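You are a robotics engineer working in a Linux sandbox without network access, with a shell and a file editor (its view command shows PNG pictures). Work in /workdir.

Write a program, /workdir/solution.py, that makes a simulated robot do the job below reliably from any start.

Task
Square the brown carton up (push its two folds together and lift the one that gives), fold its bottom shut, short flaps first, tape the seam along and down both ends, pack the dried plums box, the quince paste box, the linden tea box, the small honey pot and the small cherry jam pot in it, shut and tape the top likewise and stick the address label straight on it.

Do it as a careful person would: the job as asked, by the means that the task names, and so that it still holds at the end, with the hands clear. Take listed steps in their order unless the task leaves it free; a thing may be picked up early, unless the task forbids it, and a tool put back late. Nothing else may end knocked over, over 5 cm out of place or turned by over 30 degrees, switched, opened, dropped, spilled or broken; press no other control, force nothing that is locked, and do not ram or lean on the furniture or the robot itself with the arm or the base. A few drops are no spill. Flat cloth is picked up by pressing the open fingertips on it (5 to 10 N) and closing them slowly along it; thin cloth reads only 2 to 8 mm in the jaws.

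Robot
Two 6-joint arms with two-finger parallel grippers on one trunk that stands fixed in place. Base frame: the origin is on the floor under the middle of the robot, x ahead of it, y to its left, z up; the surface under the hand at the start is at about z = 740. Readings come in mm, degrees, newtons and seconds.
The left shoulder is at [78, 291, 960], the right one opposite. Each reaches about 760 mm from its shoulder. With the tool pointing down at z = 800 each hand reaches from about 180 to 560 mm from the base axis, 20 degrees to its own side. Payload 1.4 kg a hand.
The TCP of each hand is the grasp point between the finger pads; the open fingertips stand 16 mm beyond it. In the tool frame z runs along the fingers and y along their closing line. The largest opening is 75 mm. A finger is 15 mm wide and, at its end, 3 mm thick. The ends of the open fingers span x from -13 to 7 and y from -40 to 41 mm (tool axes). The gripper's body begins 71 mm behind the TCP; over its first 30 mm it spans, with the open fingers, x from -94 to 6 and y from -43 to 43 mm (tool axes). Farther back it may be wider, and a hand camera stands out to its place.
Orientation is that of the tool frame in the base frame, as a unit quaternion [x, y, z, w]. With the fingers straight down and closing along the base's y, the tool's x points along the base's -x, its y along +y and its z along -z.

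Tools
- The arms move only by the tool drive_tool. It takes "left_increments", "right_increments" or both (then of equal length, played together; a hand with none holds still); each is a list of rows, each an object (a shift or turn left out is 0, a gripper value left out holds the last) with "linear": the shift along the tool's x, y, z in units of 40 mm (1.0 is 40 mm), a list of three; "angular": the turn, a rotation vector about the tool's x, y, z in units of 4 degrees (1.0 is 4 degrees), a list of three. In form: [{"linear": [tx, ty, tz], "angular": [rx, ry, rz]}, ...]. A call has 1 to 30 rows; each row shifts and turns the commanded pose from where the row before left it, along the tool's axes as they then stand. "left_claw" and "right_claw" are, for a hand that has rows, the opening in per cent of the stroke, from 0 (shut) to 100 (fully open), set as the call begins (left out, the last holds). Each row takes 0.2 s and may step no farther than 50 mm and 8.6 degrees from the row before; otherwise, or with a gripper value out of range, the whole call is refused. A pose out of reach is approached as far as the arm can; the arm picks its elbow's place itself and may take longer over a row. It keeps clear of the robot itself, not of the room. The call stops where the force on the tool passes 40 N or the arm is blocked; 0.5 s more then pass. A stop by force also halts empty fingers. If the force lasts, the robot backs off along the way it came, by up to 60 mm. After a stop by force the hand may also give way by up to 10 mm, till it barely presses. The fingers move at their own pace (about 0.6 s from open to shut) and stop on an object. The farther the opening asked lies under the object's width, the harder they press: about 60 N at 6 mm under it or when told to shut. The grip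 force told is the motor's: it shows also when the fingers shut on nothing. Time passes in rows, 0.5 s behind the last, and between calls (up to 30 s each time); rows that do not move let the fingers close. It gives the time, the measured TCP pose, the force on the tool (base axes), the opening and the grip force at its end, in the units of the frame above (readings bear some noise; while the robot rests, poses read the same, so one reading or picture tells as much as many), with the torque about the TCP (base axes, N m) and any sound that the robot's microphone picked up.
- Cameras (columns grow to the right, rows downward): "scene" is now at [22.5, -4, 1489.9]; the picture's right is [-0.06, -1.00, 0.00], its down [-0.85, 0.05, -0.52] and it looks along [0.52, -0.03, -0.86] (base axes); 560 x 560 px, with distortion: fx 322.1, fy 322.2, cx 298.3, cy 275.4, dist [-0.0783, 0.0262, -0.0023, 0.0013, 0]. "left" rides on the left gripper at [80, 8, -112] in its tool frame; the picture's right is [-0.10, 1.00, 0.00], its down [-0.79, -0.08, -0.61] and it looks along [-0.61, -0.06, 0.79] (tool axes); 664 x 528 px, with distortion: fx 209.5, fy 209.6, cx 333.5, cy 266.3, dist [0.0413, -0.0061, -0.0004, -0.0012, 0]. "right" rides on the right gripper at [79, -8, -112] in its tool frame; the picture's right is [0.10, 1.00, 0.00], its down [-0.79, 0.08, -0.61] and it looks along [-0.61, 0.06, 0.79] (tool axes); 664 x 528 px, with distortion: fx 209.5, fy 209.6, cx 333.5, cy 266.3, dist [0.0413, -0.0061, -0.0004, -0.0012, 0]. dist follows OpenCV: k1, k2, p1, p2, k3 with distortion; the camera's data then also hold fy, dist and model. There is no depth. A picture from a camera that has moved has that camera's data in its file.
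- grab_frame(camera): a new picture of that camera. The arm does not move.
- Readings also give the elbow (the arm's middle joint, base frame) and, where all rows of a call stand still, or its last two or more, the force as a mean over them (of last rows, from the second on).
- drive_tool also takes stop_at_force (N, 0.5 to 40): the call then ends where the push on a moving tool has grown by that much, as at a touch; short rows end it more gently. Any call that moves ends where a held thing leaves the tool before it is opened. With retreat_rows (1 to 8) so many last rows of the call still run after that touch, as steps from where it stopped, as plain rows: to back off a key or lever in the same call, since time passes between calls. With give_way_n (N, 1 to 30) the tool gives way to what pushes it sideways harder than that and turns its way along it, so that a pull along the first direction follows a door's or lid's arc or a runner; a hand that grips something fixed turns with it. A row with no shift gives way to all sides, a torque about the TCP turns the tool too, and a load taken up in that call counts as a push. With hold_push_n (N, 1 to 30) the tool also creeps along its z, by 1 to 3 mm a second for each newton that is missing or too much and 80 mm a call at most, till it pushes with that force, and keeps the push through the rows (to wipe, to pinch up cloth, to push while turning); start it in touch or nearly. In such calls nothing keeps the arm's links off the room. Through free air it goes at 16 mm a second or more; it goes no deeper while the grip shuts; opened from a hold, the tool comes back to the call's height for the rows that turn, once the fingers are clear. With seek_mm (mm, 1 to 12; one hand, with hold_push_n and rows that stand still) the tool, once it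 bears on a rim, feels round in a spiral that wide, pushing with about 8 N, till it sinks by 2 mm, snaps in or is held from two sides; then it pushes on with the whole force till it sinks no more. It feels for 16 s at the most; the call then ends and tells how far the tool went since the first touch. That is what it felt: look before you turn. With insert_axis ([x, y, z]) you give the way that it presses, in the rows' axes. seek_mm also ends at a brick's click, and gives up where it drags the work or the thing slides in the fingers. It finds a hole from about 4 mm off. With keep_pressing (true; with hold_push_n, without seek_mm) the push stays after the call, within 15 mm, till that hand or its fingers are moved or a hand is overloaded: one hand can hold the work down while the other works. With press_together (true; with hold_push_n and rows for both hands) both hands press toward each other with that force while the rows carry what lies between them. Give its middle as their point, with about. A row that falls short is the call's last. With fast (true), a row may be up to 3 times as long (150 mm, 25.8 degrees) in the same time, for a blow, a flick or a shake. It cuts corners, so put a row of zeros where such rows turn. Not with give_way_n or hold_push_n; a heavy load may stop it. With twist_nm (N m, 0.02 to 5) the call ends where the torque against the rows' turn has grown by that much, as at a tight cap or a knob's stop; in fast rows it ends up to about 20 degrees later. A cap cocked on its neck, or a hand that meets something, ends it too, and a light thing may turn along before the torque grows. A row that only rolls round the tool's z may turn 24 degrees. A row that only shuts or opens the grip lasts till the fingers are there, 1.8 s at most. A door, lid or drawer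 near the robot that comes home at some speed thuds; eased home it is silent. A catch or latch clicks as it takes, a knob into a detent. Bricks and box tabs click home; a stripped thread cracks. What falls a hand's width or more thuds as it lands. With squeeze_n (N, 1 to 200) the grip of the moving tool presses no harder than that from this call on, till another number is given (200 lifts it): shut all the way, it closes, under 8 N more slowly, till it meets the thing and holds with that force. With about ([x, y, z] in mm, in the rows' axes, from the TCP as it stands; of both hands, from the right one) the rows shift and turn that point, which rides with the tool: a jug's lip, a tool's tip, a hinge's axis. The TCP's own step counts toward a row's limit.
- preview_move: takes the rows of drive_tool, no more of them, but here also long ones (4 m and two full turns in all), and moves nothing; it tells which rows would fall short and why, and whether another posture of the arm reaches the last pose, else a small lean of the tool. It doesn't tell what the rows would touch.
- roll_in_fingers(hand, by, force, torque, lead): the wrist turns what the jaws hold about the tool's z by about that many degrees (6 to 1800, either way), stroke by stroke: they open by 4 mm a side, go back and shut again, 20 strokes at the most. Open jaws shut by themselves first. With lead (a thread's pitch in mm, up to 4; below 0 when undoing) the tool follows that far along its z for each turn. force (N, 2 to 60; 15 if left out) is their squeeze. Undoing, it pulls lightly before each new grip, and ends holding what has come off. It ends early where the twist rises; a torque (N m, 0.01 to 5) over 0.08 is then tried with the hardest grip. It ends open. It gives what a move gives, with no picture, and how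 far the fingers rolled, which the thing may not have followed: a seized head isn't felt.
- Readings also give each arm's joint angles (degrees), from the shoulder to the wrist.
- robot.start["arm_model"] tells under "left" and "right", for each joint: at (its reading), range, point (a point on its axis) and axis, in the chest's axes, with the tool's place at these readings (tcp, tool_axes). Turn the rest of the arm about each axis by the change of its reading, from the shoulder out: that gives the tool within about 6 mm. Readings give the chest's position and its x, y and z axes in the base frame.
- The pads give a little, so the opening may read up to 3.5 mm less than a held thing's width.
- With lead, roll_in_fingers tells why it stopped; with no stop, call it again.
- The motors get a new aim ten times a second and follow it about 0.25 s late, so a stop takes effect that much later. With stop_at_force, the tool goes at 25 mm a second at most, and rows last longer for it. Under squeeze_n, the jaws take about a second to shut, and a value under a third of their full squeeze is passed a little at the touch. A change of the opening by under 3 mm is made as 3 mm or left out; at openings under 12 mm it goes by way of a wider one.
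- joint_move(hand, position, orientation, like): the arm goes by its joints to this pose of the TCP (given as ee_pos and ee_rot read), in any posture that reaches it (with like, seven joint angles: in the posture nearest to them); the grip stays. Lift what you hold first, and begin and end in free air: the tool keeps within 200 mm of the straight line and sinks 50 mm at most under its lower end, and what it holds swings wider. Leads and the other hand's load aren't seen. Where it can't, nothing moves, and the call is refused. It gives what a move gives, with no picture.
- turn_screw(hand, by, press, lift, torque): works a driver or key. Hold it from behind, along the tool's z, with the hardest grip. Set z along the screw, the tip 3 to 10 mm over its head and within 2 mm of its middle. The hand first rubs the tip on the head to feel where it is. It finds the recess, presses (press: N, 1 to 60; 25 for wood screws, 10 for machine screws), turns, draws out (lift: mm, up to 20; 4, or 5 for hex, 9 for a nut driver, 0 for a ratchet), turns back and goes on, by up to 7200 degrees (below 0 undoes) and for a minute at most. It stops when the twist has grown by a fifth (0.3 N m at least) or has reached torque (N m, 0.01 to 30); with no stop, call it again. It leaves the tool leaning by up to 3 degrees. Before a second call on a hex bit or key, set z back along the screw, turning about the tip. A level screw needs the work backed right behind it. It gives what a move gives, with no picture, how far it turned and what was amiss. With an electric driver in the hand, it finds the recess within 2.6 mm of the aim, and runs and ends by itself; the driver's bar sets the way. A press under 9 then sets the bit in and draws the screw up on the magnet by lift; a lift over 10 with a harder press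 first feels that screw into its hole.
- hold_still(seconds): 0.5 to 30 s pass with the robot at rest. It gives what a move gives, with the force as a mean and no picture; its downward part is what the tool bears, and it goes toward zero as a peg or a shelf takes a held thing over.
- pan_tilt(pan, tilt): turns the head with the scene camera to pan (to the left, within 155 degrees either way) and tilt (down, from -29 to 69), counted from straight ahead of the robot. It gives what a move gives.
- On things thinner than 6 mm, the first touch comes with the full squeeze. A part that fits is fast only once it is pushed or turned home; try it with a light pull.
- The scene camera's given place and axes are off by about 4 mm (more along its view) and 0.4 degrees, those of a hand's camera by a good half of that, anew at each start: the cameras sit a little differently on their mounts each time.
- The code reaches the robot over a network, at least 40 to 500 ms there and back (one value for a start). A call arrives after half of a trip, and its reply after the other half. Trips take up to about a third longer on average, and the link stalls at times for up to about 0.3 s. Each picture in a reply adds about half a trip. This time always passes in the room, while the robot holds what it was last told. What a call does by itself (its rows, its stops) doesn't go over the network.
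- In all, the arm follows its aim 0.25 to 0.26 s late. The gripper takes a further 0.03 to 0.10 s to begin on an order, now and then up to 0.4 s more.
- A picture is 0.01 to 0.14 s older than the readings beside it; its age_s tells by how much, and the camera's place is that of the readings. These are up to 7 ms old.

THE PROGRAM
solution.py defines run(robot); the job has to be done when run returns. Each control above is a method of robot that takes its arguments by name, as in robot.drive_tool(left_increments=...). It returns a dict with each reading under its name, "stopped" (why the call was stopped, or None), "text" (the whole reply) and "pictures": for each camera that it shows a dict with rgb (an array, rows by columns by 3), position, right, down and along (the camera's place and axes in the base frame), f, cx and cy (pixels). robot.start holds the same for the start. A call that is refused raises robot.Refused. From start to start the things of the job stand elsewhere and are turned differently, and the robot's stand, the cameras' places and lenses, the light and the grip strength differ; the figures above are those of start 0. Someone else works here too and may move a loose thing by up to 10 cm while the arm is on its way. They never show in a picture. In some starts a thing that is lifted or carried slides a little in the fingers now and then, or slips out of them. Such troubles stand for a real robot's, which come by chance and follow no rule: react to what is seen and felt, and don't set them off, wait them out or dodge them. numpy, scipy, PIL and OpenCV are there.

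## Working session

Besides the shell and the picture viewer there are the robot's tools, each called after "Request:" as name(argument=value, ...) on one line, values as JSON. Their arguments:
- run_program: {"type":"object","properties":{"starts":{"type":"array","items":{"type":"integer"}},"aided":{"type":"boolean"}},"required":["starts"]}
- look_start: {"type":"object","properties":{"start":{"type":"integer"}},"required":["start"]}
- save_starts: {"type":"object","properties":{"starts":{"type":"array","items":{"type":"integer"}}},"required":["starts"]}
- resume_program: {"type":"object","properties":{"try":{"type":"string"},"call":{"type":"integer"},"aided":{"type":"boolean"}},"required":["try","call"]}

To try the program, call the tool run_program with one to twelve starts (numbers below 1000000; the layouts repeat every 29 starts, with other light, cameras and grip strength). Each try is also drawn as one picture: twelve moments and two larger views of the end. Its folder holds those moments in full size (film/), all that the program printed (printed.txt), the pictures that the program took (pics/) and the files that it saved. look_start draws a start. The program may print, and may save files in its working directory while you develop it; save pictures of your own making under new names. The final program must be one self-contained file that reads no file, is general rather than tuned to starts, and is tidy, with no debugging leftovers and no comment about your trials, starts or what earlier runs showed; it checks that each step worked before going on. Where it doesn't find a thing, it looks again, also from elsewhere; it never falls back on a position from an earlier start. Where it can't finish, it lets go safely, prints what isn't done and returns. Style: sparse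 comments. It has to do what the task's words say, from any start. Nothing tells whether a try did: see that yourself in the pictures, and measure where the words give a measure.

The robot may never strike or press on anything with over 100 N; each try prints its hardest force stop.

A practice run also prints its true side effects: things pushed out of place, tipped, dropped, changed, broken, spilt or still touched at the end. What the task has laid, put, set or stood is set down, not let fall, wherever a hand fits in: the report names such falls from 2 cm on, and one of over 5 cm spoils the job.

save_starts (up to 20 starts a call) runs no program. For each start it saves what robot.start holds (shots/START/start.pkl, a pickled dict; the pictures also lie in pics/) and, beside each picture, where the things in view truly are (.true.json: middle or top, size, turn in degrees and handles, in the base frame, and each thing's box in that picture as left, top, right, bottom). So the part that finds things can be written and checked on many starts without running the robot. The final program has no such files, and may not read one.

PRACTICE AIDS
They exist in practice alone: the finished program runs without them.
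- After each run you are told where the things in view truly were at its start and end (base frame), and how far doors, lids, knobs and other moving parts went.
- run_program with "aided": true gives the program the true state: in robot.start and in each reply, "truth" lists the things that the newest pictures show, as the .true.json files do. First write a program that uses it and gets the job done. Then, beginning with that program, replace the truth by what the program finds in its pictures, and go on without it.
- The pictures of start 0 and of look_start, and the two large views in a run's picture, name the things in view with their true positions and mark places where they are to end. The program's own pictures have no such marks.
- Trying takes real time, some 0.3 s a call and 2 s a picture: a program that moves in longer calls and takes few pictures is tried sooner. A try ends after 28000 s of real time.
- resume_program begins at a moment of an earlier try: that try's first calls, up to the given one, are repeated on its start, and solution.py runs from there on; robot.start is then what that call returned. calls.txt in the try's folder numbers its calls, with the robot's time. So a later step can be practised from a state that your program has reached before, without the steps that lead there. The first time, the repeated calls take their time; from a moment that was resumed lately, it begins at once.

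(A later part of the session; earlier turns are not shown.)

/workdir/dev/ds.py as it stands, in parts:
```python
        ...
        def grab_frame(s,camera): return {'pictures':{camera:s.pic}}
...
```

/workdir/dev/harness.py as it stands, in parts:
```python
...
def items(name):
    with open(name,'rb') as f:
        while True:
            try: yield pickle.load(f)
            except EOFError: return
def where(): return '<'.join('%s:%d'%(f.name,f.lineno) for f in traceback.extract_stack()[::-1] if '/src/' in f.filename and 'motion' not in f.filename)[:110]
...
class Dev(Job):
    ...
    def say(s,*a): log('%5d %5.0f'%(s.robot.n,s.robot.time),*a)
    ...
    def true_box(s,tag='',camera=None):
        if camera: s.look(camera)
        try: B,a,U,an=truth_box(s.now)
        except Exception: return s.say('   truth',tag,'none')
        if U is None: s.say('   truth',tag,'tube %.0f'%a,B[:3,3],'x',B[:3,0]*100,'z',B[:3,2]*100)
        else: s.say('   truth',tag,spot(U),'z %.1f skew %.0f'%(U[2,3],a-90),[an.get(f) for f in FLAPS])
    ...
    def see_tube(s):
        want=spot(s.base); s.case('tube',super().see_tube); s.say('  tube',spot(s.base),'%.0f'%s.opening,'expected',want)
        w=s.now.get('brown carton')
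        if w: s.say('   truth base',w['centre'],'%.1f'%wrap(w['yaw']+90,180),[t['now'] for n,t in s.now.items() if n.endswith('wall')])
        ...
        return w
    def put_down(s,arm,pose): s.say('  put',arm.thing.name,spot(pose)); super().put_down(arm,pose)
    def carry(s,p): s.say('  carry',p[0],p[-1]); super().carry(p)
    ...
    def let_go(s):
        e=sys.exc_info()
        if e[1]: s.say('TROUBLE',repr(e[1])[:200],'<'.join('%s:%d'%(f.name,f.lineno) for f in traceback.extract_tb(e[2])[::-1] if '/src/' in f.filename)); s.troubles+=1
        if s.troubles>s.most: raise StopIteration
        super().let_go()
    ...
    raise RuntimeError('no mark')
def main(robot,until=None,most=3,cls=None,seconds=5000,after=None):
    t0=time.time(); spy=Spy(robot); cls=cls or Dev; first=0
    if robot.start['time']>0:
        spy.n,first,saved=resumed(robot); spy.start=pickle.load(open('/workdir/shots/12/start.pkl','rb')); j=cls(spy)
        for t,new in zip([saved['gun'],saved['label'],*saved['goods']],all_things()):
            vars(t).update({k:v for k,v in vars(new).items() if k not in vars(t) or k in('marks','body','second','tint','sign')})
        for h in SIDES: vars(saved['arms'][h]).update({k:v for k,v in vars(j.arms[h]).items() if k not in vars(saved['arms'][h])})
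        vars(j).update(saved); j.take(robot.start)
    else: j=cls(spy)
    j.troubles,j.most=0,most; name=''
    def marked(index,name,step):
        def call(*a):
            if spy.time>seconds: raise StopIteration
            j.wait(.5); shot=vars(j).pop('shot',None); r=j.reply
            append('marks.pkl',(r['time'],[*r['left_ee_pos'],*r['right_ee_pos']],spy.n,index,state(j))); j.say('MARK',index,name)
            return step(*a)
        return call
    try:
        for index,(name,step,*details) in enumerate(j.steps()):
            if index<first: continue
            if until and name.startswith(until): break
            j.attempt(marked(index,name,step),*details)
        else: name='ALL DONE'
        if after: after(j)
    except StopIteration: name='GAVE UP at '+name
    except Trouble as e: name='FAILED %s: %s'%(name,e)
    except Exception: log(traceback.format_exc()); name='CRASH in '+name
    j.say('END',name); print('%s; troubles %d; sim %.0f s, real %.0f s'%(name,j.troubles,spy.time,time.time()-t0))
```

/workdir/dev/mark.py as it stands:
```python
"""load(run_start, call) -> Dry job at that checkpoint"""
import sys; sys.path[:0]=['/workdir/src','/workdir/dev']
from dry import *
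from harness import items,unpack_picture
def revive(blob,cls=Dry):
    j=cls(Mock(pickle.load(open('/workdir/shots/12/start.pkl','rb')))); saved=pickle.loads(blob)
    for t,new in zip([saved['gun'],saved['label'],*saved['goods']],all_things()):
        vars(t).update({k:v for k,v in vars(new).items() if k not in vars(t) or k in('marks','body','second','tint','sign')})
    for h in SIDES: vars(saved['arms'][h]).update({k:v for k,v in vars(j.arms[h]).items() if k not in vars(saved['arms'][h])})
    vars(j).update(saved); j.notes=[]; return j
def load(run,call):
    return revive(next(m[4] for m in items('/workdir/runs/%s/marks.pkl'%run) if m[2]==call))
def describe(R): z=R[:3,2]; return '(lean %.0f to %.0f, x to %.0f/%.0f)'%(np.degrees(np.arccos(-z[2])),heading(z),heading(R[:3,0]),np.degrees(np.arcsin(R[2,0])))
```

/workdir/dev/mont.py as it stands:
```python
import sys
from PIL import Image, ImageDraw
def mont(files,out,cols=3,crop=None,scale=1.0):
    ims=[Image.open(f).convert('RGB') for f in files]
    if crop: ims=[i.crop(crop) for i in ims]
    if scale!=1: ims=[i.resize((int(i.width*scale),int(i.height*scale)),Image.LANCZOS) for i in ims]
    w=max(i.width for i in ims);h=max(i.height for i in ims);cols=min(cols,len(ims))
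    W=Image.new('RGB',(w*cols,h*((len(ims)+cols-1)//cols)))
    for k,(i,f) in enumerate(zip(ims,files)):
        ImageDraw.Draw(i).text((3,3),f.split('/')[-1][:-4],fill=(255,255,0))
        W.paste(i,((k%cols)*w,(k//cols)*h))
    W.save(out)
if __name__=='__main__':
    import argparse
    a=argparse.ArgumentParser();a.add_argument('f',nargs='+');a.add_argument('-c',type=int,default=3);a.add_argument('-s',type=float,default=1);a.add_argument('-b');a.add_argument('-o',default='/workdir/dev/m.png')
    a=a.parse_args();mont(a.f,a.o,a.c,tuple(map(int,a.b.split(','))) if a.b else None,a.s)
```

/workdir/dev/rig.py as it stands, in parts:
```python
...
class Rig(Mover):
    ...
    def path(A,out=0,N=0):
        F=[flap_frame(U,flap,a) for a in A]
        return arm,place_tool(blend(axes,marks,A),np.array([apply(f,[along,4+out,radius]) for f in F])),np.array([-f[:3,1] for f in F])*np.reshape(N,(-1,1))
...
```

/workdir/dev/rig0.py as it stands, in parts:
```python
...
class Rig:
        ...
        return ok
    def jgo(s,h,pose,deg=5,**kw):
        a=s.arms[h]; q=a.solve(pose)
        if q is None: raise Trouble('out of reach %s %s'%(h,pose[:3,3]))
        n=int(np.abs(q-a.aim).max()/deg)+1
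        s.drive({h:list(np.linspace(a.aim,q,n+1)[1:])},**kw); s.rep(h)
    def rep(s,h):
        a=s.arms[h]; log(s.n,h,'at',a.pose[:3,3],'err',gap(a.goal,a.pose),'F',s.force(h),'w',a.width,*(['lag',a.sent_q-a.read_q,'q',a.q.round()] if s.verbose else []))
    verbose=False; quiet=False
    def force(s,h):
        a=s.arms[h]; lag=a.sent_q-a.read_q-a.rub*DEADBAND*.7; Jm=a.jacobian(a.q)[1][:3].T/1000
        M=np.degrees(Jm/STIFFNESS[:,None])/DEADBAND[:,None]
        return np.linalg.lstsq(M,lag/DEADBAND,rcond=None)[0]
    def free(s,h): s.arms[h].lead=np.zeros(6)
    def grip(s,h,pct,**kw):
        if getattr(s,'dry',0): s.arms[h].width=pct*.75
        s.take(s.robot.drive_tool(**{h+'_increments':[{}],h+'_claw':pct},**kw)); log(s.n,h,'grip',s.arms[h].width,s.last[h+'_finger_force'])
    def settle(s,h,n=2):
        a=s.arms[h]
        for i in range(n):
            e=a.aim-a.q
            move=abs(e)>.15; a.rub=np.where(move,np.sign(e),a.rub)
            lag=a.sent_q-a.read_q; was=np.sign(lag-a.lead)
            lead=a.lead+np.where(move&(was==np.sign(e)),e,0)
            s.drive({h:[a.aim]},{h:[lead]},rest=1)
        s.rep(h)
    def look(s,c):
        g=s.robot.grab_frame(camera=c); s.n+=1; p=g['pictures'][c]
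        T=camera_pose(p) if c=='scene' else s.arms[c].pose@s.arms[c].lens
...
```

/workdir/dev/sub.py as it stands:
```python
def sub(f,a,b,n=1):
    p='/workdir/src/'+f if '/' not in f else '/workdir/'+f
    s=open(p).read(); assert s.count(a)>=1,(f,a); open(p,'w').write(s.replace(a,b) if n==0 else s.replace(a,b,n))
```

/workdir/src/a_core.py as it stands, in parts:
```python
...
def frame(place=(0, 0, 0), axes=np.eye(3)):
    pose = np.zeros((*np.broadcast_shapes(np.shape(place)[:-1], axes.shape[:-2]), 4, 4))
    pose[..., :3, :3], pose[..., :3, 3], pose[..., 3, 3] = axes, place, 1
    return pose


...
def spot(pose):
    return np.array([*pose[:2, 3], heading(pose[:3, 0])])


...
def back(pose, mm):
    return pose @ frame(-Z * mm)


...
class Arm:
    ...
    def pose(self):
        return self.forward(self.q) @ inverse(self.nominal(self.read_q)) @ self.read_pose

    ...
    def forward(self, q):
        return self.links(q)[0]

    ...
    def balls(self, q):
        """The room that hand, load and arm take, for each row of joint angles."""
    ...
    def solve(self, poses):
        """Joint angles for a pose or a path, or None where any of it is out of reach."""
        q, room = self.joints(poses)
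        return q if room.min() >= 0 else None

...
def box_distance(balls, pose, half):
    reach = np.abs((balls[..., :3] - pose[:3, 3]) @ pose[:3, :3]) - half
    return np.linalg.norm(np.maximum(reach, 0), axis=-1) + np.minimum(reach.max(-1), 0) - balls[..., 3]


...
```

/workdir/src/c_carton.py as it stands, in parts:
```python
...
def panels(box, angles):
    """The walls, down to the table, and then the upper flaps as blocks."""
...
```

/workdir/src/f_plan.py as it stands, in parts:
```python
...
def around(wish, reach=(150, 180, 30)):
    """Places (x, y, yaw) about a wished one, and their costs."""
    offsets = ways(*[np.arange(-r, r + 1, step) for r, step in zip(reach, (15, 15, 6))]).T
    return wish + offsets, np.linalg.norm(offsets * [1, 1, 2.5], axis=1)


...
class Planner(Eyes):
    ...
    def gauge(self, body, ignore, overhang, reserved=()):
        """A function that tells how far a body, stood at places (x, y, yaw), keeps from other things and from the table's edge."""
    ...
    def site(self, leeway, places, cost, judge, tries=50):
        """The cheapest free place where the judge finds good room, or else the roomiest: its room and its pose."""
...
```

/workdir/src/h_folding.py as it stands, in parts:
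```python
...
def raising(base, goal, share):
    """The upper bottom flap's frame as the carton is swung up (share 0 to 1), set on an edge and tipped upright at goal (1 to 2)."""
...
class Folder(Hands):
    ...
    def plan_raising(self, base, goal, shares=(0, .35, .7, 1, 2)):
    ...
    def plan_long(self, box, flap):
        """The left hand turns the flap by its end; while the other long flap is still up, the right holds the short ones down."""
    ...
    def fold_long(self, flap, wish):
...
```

Request:
resume_program(try="077_start12", call=237, aided=true)

```text
start 12: the program ran to its end; ended at 736 s after 150 calls; force stops 0; side effects: sk parcel back bottom is still touched; picture: runs/078_start12/film.png
truly, at the start (base frame, mm): brown carton middle [440.0, 25.0, 742.0], turned -90.0 degrees; dried plums box middle [327.0, 244.0, 758.0], turned 77.0 degrees; brown carton inside top [395.0, 25.0, 818.0], turned -90.0 degrees; quince paste box middle [357.0, 420.0, 754.0], turned -6.0 degrees; linden tea box middle [530.0, 435.0, 760.0], turned -176.0 degrees; small honey pot middle [483.0, -488.0, 761.0], turned 83.0 degrees; small cherry jam pot middle [563.0, -473.0, 761.0], turned 130.0 degrees; address label middle [550.0, 240.0, 815.0], turned -90.0 degrees; red tape gun middle [456.0, -341.0, 769.0], turned 2.0 degrees; brown carton left bottom flap middle [355.0, 60.0, 748.0], turned to 0.0 degrees (shut 90.0, open 0.0); brown carton front bottom flap middle [351.0, 25.0, 742.0], turned to 0.0 degrees (shut 90.0, open 0.0); brown carton left wall middle [440.0, 60.0, 748.0], turned to 2.0 degrees (shut 90.0, open 0.0); brown carton right bottom flap middle [355.0, -160.0, 744.0], turned to -0.0 degrees (shut 90.0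, open 0.0); brown carton left top flap middle [525.0, 60.0, 748.0], turned to 0.0 degrees (shut 90.0, open 0.0); brown carton back bottom flap middle [351.0, -125.0, 751.0], turned to 0.0 degrees (shut 90.0, open 0.0); label feeder middle [576.0, 240.0, 777.0], turned -90.0 degrees
truly, at the end (base frame, mm): brown carton middle [332.0, -137.0, 867.0], turned -86.0 degrees; dried plums box middle [444.0, 350.0, 758.0], turned 30.0 degrees; brown carton inside top [409.0, -132.0, 912.0], turned -86.0 degrees; quince paste box middle [357.0, 420.0, 754.0], turned -6.0 degrees; linden tea box middle [530.0, 435.0, 760.0], turned -176.0 degrees; small honey pot middle [365.0, -619.0, 761.0], turned -8.0 degrees; small cherry jam pot middle [318.0, -439.0, 761.0], turned 40.0 degrees; address label middle [550.0, 240.0, 815.0], turned -90.0 degrees; brown carton back bottom flap middle [488.0, -131.0, 955.0], turned to -3.3 degrees (shut 90.0, open 0.0); brown carton left bottom flap middle [403.0, -61.0, 915.0], turned to 88.0 degrees (shut 90.0, open 0.0); brown carton left wall middle [401.0, -23.0, 867.0], turned to 88.1 degrees (shut 90.0, open 0.0); brown carton back wall middle [485.0, -132.0, 866.0], turned to 91.9 degrees (shut 90.0, open 0.0); brown carton front bottom flap middle [356.0, -136.0, 948.0], turned to 38.0 degrees (shut 90.0, open 0.0); brown carton right bottom flap middle [415.0, -208.0, 918.0], turned to 83.4 degrees (shut 90.0, open 0.0); brown carton left top flap middle [401.0, -24.0, 782.0], turned to 1.2 degrees (shut 90.0, open 0.0); brown carton back top flap middle [485.0, -132.0, 778.0], turned to -0.4 degrees (shut 90.0, open 0.0)
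truly, parts that move: brown carton left bottom flap turns from 90 (shut) to 0 (open) degrees: 0 at the start, -9.2 to 140.4 on the way, 88 at the end; brown carton front bottom flap turns from 90 (shut) to 0 (open) degrees: 0 at the start, -1.3 to 77.1 on the way, 38 at the end; brown carton left wall turns from 90 (shut) to 0 (open) degrees: 2 at the start, 2 to 135 on the way, 88.1 at the end; brown carton right bottom flap turns from 90 (shut) to 0 (open) degrees: -0 at the start, -0 to 140.1 on the way, 83.4 at the end; brown carton left top flap turns from 90 (shut) to 0 (open) degrees: 0 at the start, 0 to 1.2 on the way, 1.2 at the end; brown carton back bottom flap turns from 90 (shut) to 0 (open) degrees: 0 at the start, -15.3 to 27.2 on the way, -3.3 at the end; brown carton right wall turns from 90 (shut) to 0 (open) degrees: 2 at the start, 2 to 135 on the way, 89.6 at the end; brown carton back wall turns from 90 (shut) to 0 (open) degrees: 178 at the start, 45 to 178 on the way, 91.9 at the end
GAVE UP at fold the other long flap of the bottom; troubles 2; sim 736 s, real 315 s
```

```bash
cd /workdir; cut -c1-190 runs/078_start12/log.txt; python3 dev/mont.py runs/078_start12/film/*.png -c 4 -b 170,130,430,330 -s 1.2; ls runs/078_start12/film
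```

```text
resumed /workdir/runs/077_start12/marks.pkl 237
  238   392 MARK 8 square the carton up
  243   401   tube [393.5  47.8  13.4] 2 expected [379.4  53.4  12. ]
  243   401    truth base [393.0, 48.0, 742.0] 13.0 []
  270   477 MARK 8 square the carton up
  275   487   tube [394.1  44.9  12.8] 94 expected [393.5  47.8  13.4]
  275   487    truth base [392.0, 52.0, 742.0] 13.0 []
  276   490 MARK 9 stand the carton up
  277   490   tube [394.5  43.5  12.8] 95 expected [394.1  44.9  12.8]
  277   490    truth base [392.0, 52.0, 742.0] 13.0 []
  292   523 TROUBLE Trouble('the fingers have missed the flap') stand_up:147<attempt:192
  299   539 MARK 9 stand the carton up
  300   539   tube [434.5  31.1  12.9] 92 expected [394.5  43.5  12.8]
  300   539    truth base [434.0, 28.0, 742.0] 13.0 []
  314   570   grip right 2.6
  319   583 MARK 9 stand the carton up
  323   592   box [405.3 -57.7  99.4] [3, -2, 0, 3] expected [400. -70.  98.] [0, 0, 0, 0]
  323   592    truth  tube 90 [363.7 -56.1 932.2] x [ -6.3  98.6 -15.7] z [-87.7   2.   48. ]
  324   594 MARK 10 fold the short flaps of the bottom
  325   594   box [405.4 -57.7  99.5] [3, -2, 0, 3] expected [405.3 -57.7  99.4] [3, -2, 0, 3]
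  325   594    truth  tube 90 [363.7 -56.1 932.2] x [ -6.3  98.6 -15.7] z [-87.7   2.   48. ]
  325   594   ready room 15
  341   638 MARK 10 fold the short flaps of the bottom
  346   649   box [408.9 -59.4  99.8] [77, 76, -1, 3] expected [405.4 -57.7  99.5] [78, 78, 0, 3]
  346   649    truth  tube 90 [366.7 -54.  932.1] x [ -4.2  98.5 -17. ] z [-87.8   4.5  47.7]
  347   652 MARK 11 fold a long flap of the bottom
  348   652   box [408.7 -59.4  99.8] [77, 76, -1, 3] expected [408.9 -59.4  99.8] [77, 76, -1, 3]
  348   652    truth  tube 90 [366.7 -54.  932.1] x [ -4.2  98.5 -17. ] z [-87.8   4.5  47.7]
  348   652   ready room 8
  356   668   grip left 2.6
   TEXT 364 the right wrist leant on something, up to 4 N
  371   708 MARK 11 fold a long flap of the bottom
  374   714   box [413.9 -58.9 100.5] [86, 84, 33, 0] expected [408.7 -59.4  99.8] [86, 86, 40, 3]
  374   714    truth  tube 90 [371.7 -56.2 932.3] x [ -8.4  98.6 -14.3] z [-87.6  -0.4  48.3]
  375   716 MARK 12 fold the other long flap of the bottom
  376   716   box [413.8 -58.8 100.5] [86, 84, 34, -1] expected [413.9 -58.9 100.5] [86, 84, 33, 0]
  376   716    truth  tube 90 [371.7 -56.2 932.3] x [ -8.4  98.6 -14.3] z [-87.6  -0.4  48.3]
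  376   716   carry [413.8 -58.8 100.5] [ 490. -135.  132.]
   TEXT 387 stopped in row 2 (left hand): the arm was blocked (hand on something outside); the commanded pose is now the measured one
  387   736 TROUBLE Trouble('stopped in row 2 (left hand): the arm was blocked (hand on something outside); the commanded pose is now the measured one') drive:71<settle:166<reach:59<pinch:15
  387   736 END GAVE UP at fold the other long flap of the bottom
00_0s.png
01_39s.png
02_75s.png
03_110s.png
04_163s.png
05_227s.png
06_353s.png
07_473s.png
08_568s.png
09_629s.png
10_689s.png
11_736s.png
```

View /workdir/dev/m.png

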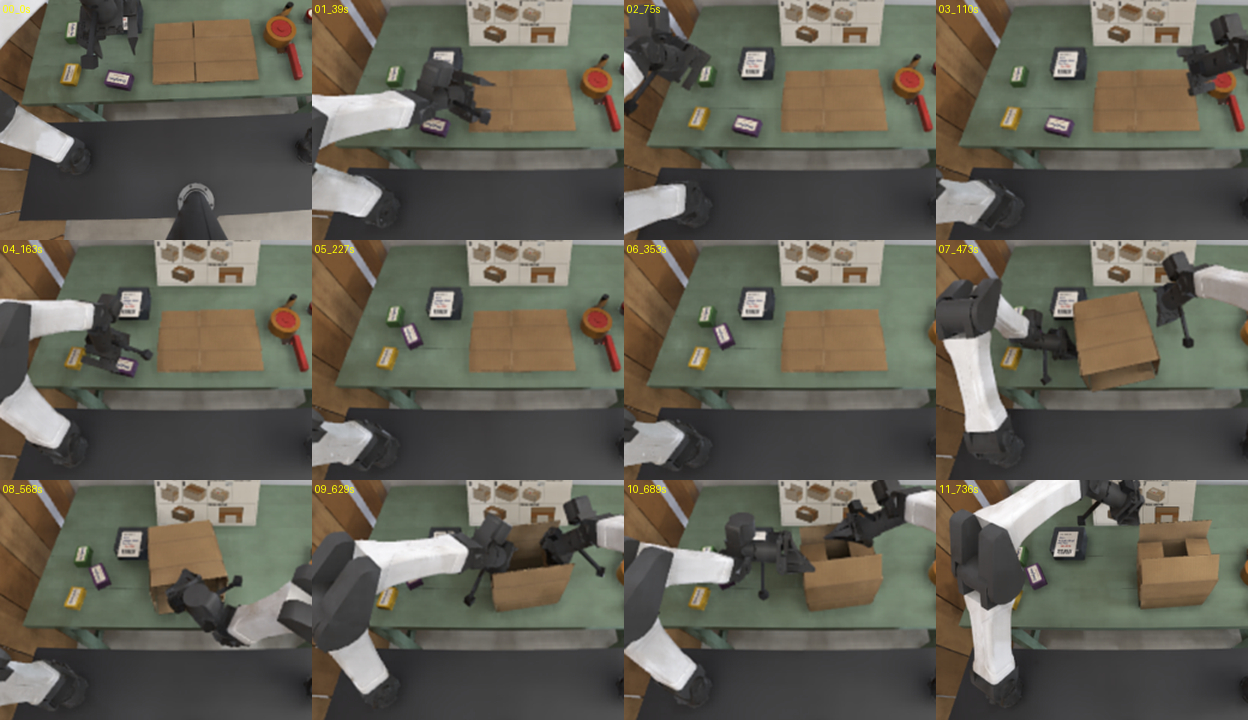

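```bash
cd /workdir; export OMP_NUM_THREADS=1 OPENBLAS_NUM_THREADS=1; python3 - <<'EOF'
import sys; sys.path[:0]=['/workdir/dev']
from sub import sub
sub('dev/harness.py',"""    def put_down(s""","""    verbose=False
    def drive(s,paths,leads=None,**k):
        try: return super().drive(paths,leads,**k)
        finally:
            w=where()
            for a in paths:
                e=gap(a.goal,a.pose); drift=np.linalg.norm(gap(a.sent,a.read_pose)[:3])
                if s.verbose or np.linalg.norm(e[:3])>14 and k.get('rest')!=0: s.say('     ',a.side[0],w[:48],a.pose[:3,3].round(),'err',e.round(),'lag %.0f'%drift)
            if s.verbose=='snap' and 'settle' not in [f.name for f in traceback.extract_stack()] and k.get('rest')!=0: s.snap()
    def snap(s,*cams):
        for c in cams or ['scene']: g=s.robot.grab_frame(camera=c); s.now={t['name']:t for t in g.get('truth') or []}
        s.true_box('snap')
    def put_down(s""")
sub('dev/harness.py',"""        if s.troubles>s.most""","""        s.snap('left','right','scene')
        if s.troubles>s.most""")
sub('dev/harness.py',"seconds=5000,after=None):","seconds=5000,after=None,verbose=False):")
sub('dev/harness.py',"j.troubles,j.most=0,most;","j.troubles,j.most,j.verbose=0,most,verbose;")
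sub('dev/harness.py',"""        if U is None: s.say(""","""        if s.box is not None and s.now.get('brown carton inside'):
            t=s.now['brown carton inside']; return s.say('   truth',tag,t['top'][:2],'%.0f'%(t['yaw']%180),' '.join('%s%s=%.0f'%(n.split()[2][0],n.split()[3][0],t['now']) for n,t in sorted(s.now.items()) if n.endswith(('flap','wall'))))
        if U is None: s.say(""")
EOF
cat > solution.py <<'EOF'
import sys; sys.path[:0]=['/workdir/src','/workdir/dev']
from harness import *
def run(robot): main(robot, until='fold the', most=0, verbose='snap')
EOF
python3 - <<'EOF'
import sys; sys.path[:0]=['/workdir/dev']
from mark import *
np.set_printoptions(precision=0)
j=load('078_start12',276); j.see_tube(); 
base=j.base@frame(-Y*153*np.cos(np.radians(j.opening)))
room,goal=j.site(j.gauge(FOOT,['carton'],0),*around([400,-70,98]),lambda pose:j.plan_raising(base,pose)[0])
r,arm,g=j.plan_raising(base,goal); print(r,arm.side,spot(goal),g[:3,3],describe(g)); first=raising(base,goal,0)@g; print(first[:3,3],describe(first),arm.solve(back(first,75)),arm.solve(first))
EOF
```

```text
10.571359288225253 right [400. -55.  92.] [-26.   0.   0.] (lean 90 to 40, x to -50/0)
[319.  40. 904.] (lean 73 to 55, x to -39/-14) [ 62.  -1. 166. -58.  96. -73.] [ 60.  19. 150. -62.  95. -73.]
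```

Request:
resume_program(try="078_start12", call=276, aided=true)

```text
start 12: the program ran to its end; ended at 527 s after 23 calls; force stops 0; side effects: sk parcel back bottom is still touched; picture: runs/079_start12/film.png
truly, at the start (base frame, mm): brown carton middle [440.0, 25.0, 742.0], turned -90.0 degrees; dried plums box middle [327.0, 244.0, 758.0], turned 77.0 degrees; brown carton inside top [395.0, 25.0, 818.0], turned -90.0 degrees; quince paste box middle [357.0, 420.0, 754.0], turned -6.0 degrees; linden tea box middle [530.0, 435.0, 760.0], turned -176.0 degrees; small honey pot middle [483.0, -488.0, 761.0], turned 83.0 degrees; small cherry jam pot middle [563.0, -473.0, 761.0], turned 130.0 degrees; address label middle [550.0, 240.0, 815.0], turned -90.0 degrees; red tape gun middle [456.0, -341.0, 769.0], turned 2.0 degrees; brown carton left bottom flap middle [355.0, 60.0, 748.0], turned to 0.0 degrees (shut 90.0, open 0.0); brown carton front bottom flap middle [351.0, 25.0, 742.0], turned to 0.0 degrees (shut 90.0, open 0.0); brown carton left wall middle [440.0, 60.0, 748.0], turned to 2.0 degrees (shut 90.0, open 0.0); brown carton right bottom flap middle [355.0, -160.0, 744.0], turned to -0.0 degrees (shut 90.0, open 0.0); brown carton left top flap middle [525.0, 60.0, 748.0], turned to 0.0 degrees (shut 90.0, open 0.0); brown carton back bottom flap middle [351.0, -125.0, 751.0], turned to 0.0 degrees (shut 90.0, open 0.0); label feeder middle [576.0, 240.0, 777.0], turned -90.0 degrees
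truly, at the end (base frame, mm): brown carton middle [431.0, 43.0, 742.0], turned -74.0 degrees; dried plums box middle [444.0, 350.0, 758.0], turned 30.0 degrees; quince paste box middle [357.0, 420.0, 754.0], turned -6.0 degrees; linden tea box middle [530.0, 435.0, 760.0], turned -176.0 degrees; small cherry jam pot middle [318.0, -439.0, 761.0], turned 40.0 degrees; address label middle [550.0, 240.0, 815.0], turned -90.0 degrees; brown carton back bottom flap middle [342.0, 34.0, 887.0], turned to 10.8 degrees (shut 90.0, open 0.0); brown carton back wall middle [427.0, 58.0, 895.0], turned to 84.3 degrees (shut 90.0, open 0.0); brown carton left bottom flap middle [317.0, 136.0, 818.0], turned to -1.4 degrees (shut 90.0, open 0.0); brown carton right bottom flap middle [377.0, -80.0, 818.0], turned to -0.0 degrees (shut 90.0, open 0.0); brown carton front bottom flap middle [345.0, 19.0, 743.0], turned to 1.2 degrees (shut 90.0, open 0.0); brown carton back top flap middle [512.0, 82.0, 896.0], turned to -1.3 degrees (shut 90.0, open 0.0); brown carton left top flap middle [481.0, 180.0, 818.0], turned to 0.9 degrees (shut 90.0, open 0.0); brown carton right top flap middle [541.0, -34.0, 818.0], turned to -0.0 degrees (shut 90.0, open 0.0); label feeder middle [576.0, 240.0, 777.0], turned -90.0 degrees
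truly, parts that move: brown carton left bottom flap turns from 90 (shut) to 0 (open) degrees: 0 at the start, -8.2 to 0 on the way, -1.4 at the end; brown carton front bottom flap turns from 90 (shut) to 0 (open) degrees: 0 at the start, 0 to 1.5 on the way, 1.2 at the end; brown carton left wall turns from 90 (shut) to 0 (open) degrees: 2 at the start, 2 to 135 on the way, 95.8 at the end; brown carton right bottom flap turns from 90 (shut) to 0 (open) degrees: -0 at the start, -0 to -0 on the way, -0 at the end; brown carton left top flap turns from 90 (shut) to 0 (open) degrees: 0 at the start, 0 to 12.9 on the way, 0.9 at the end; brown carton back bottom flap turns from 90 (shut) to 0 (open) degrees: 0 at the start, 0 to 26.4 on the way, 10.8 at the end; brown carton back wall turns from 90 (shut) to 0 (open) degrees: 178 at the start, 45 to 178 on the way, 84.3 at the end; brown carton back top flap turns from 90 (shut) to 0 (open) degrees: 0 at the start, -3.1 to 0 on the way, -1.3 at the end
GAVE UP at stand the carton up; troubles 1; sim 525 s, real 45 s
```

```bash
cd /workdir; cut -c1-190 runs/079_start12/log.txt; ls runs/079_start12/pics/*.png | tail -8; python3 dev/mont.py $(ls runs/079_start12/pics/*scene.png | tail -4) -c 4 -b 200,130,420,350 -s 1.45
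```

```text
resumed /workdir/runs/078_start12/marks.pkl 276
  277   491 MARK 9 stand the carton up
  278   491   tube [393.8  46.3  12.7] 94 expected [394.1  44.9  12.8]
  278   491    truth base [392.0, 52.0, 742.0] 13.0 []
  282   508       r reach:51<stand_up:144<attempt:192 [276. -15. 932.] err [-1.  3.  7.  1. -1.  1.] lag 21
  283   508    truth snap tube 89 [390.4  52.1 819.6] x [ 22.2 -97.5  -0. ] z [97.5 22.2  1.8]
  284   510       r reach:52<stand_up:144<attempt:192 [278. -15. 932.] err [ 1.  3.  7.  1. -1.  0.] lag 19
  285   511       r reach:52<stand_up:144<attempt:192 [278. -17. 929.] err [ 1.  2.  4.  1. -0.  0.] lag 31
  286   512       r reach:52<stand_up:144<attempt:192 [277. -18. 927.] err [ 0.  0.  2.  0. -0.  0.] lag 33
  287   513       r reach:52<stand_up:144<attempt:192 [278. -18. 925.] err [ 1.  1.  0. -0. -0. -0.] lag 24
  288   517       r reach:58<stand_up:144<attempt:192 [306.  46. 901.] err [-13.   5.  -3.   0.   1.   3.] lag 22
  289   517    truth snap tube 112 [423.2  53.5 819.8] x [ 22.3 -97.5   0.1] z [97.5 22.3  1.7]
  290   518       r reach:59<stand_up:144<attempt:192 [310.  44. 898.] err [-8.  4. -6. -0.  1.  2.] lag 24
  291   520       r reach:59<stand_up:144<attempt:192 [324.  40. 905.] err [ 5. -0.  1. -0. -0. -1.] lag 20
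  292   521       r reach:59<stand_up:144<attempt:192 [324.  39. 905.] err [ 5. -1.  2.  0. -0. -1.] lag 20
  293   522       r reach:59<stand_up:144<attempt:192 [323.  39. 907.] err [ 4. -1.  3.  0. -1. -1.] lag 11
  294   524       r stand_up:145<attempt:192 [321.  36. 899.] err [ 2. -5. -6. -1.  0. -1.] lag 6
  295   524    truth snap tube 96 [431.1  43.1 818.7] x [ 27.  -96.3   0.1] z [96.3 27.   0.1]
  296   525 TROUBLE Trouble('the fingers have missed the flap') stand_up:147<attempt:192
  299   525    truth snap tube 96 [431.1  43.  818.7] x [ 26.8 -96.3   0. ] z [96.3 26.8  0. ]
  299   525 END GAVE UP at stand the carton up
runs/079_start12/pics/324_scene.png
runs/079_start12/pics/329_scene.png
runs/079_start12/pics/335_scene.png
runs/079_start12/pics/341_scene.png
runs/079_start12/pics/343_left.png
runs/079_start12/pics/344_right.png
runs/079_start12/pics/345_scene.png
```

View /workdir/dev/m.png

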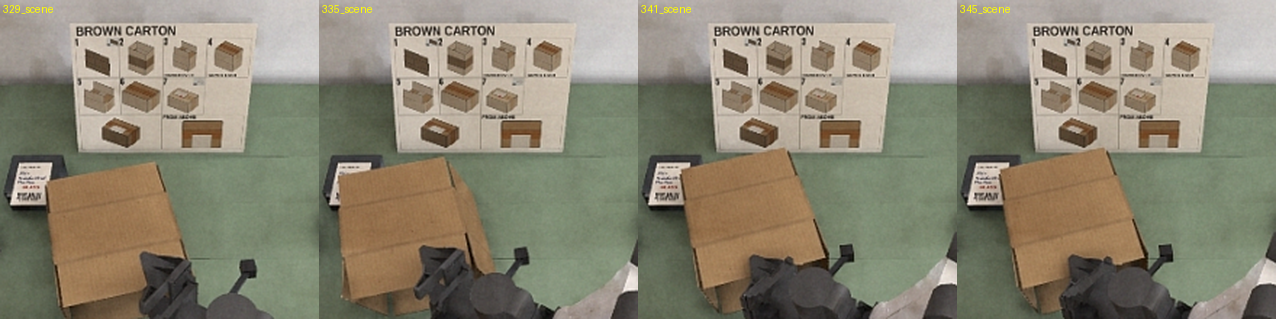

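```bash
cd /workdir; export OMP_NUM_THREADS=1 OPENBLAS_NUM_THREADS=1; sed -n 374,390p runs/078_start12/calls.txt | tr '\n' ';'; tail -14 runs/078_start12/calls.txt | tr '\n' ';'; python3 - <<'EOF'
import sys; sys.path[:0]=['/workdir/dev']
from mark import *
np.set_printoptions(precision=0)
class D(Dry):
    def drive(s,paths,leads=None,**k):
        for a,q in paths.items():
            b=a.balls(np.array(q)); print(a.side,[f.name for f in traceback.extract_stack()][-2],len(q),a.forward(q[-1])[:3,3],describe(a.forward(q[-1])),q[-1],{n:round(min(box_distance(b,*x).min() for x in bl)) for n,bl in {**s.blocks,'panels':panels(s.box,s.angles)}.items() if n in('leaflet','panels','address label')})
        return super().drive(paths,leads,**k)
j=revive(next(m[4] for m in items('/workdir/runs/078_start12/marks.pkl') if m[2]==375),D)
print(j.left.aim,j.left.read_q,spot(j.leaflet),j.plan_long(j.box,(0,-1))[0])
j.fold_long((0,-1),[490,-135,132]); print(j.notes)
EOF
python3 dev/mont.py runs/078_start12/film/11*.png -s 1.4
```

```text
374 714.5 s grab_frame;375 716.2 s hold_still;376 716.6 s grab_frame;377 718.3 s drive_tool;378 718.7 s preview_move;379 723.9 s drive_tool;380 725.2 s drive_tool;381 726.5 s drive_tool;382 727.8 s drive_tool;383 729.1 s drive_tool;384 731.5 s drive_tool;385 732.9 s drive_tool;386 734.1 s drive_tool;387 735.9 s drive_tool;374 714.5 s grab_frame;375 716.2 s hold_still;376 716.6 s grab_frame;377 718.3 s drive_tool;378 718.7 s preview_move;379 723.9 s drive_tool;380 725.2 s drive_tool;381 726.5 s drive_tool;382 727.8 s drive_tool;383 729.1 s drive_tool;384 731.5 s drive_tool;385 732.9 s drive_tool;386 734.1 s drive_tool;387 735.9 s drive_tool;[-60. -10.  85.  78.  90.   0.] [-60. -11.  85.  78.  89.  -6.] [713. -47.   0.] 7.611664440701645
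left travel 19 [476.  31. 998.] (lean 45 to -80, x to 101/-45) [ 25.  32.  68.  52.  54. -45.] {'leaflet': 299, 'address label': 191, 'panels': 2}
left push 6 [481.  -1. 966.] (lean 45 to -80, x to 101/-45) [ 28.  36.  69.  44.  56. -41.] {'leaflet': 288, 'address label': 165, 'panels': 13}
left push 22 [517. -50. 967.] (lean 45 to -48, x to 132/-45) [35. 41. 63. 33. 81. -8.] {'leaflet': 266, 'address label': 167, 'panels': -7}
left push 4 [496. -26. 998.] (lean 45 to -48, x to 132/-45) [35. 33. 69. 35. 80. -9.] {'leaflet': 265, 'address label': 214, 'panels': 13}
left travel 16 [ 189.  532. 1110.] (lean 27 to 59, x to -120/-27) [-60. -10.  85.  78.  90.   0.] {'leaflet': 273, 'address label': 203, 'panels': 31}
left travel 20 [449.  25. 983.] (lean 80 to -48, x to 134/-80) [ 29.   9. 134. -41.  71.  -3.] {'leaflet': 275, 'address label': 145, 'panels': 27}
left push 7 [482. -11. 974.] (lean 80 to -48, x to 134/-80) [ 32.  19. 123. -41.  74.  -2.] {'leaflet': 291, 'address label': 154, 'panels': 13}
left push 13 [457. -35. 963.] (lean 82 to -42, x to 59/-53) [ 43.  21. 129. -51.  91. -36.] {'leaflet': 302, 'address label': 153, 'panels': -6}
left push 14 [440. -49. 930.] (lean 88 to -38, x to 52/-14) [ 51.  36. 131. -74. 103. -75.] {'leaflet': 316, 'address label': 153, 'panels': 5}
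left push 8 [453. -38. 959.] (lean 83 to -41, x to 56/-46) [ 45.  22. 130. -54.  94. -42.] {'leaflet': 316, 'address label': 153, 'panels': 5}
left push 5 [415.  -6. 965.] (lean 83 to -41, x to 56/-46) [ 46.  13. 141. -56.  95. -42.] {'leaflet': 323, 'address label': 155, 'panels': 10}
['carry [ 490. -135.  132.]', 'r=13']
```

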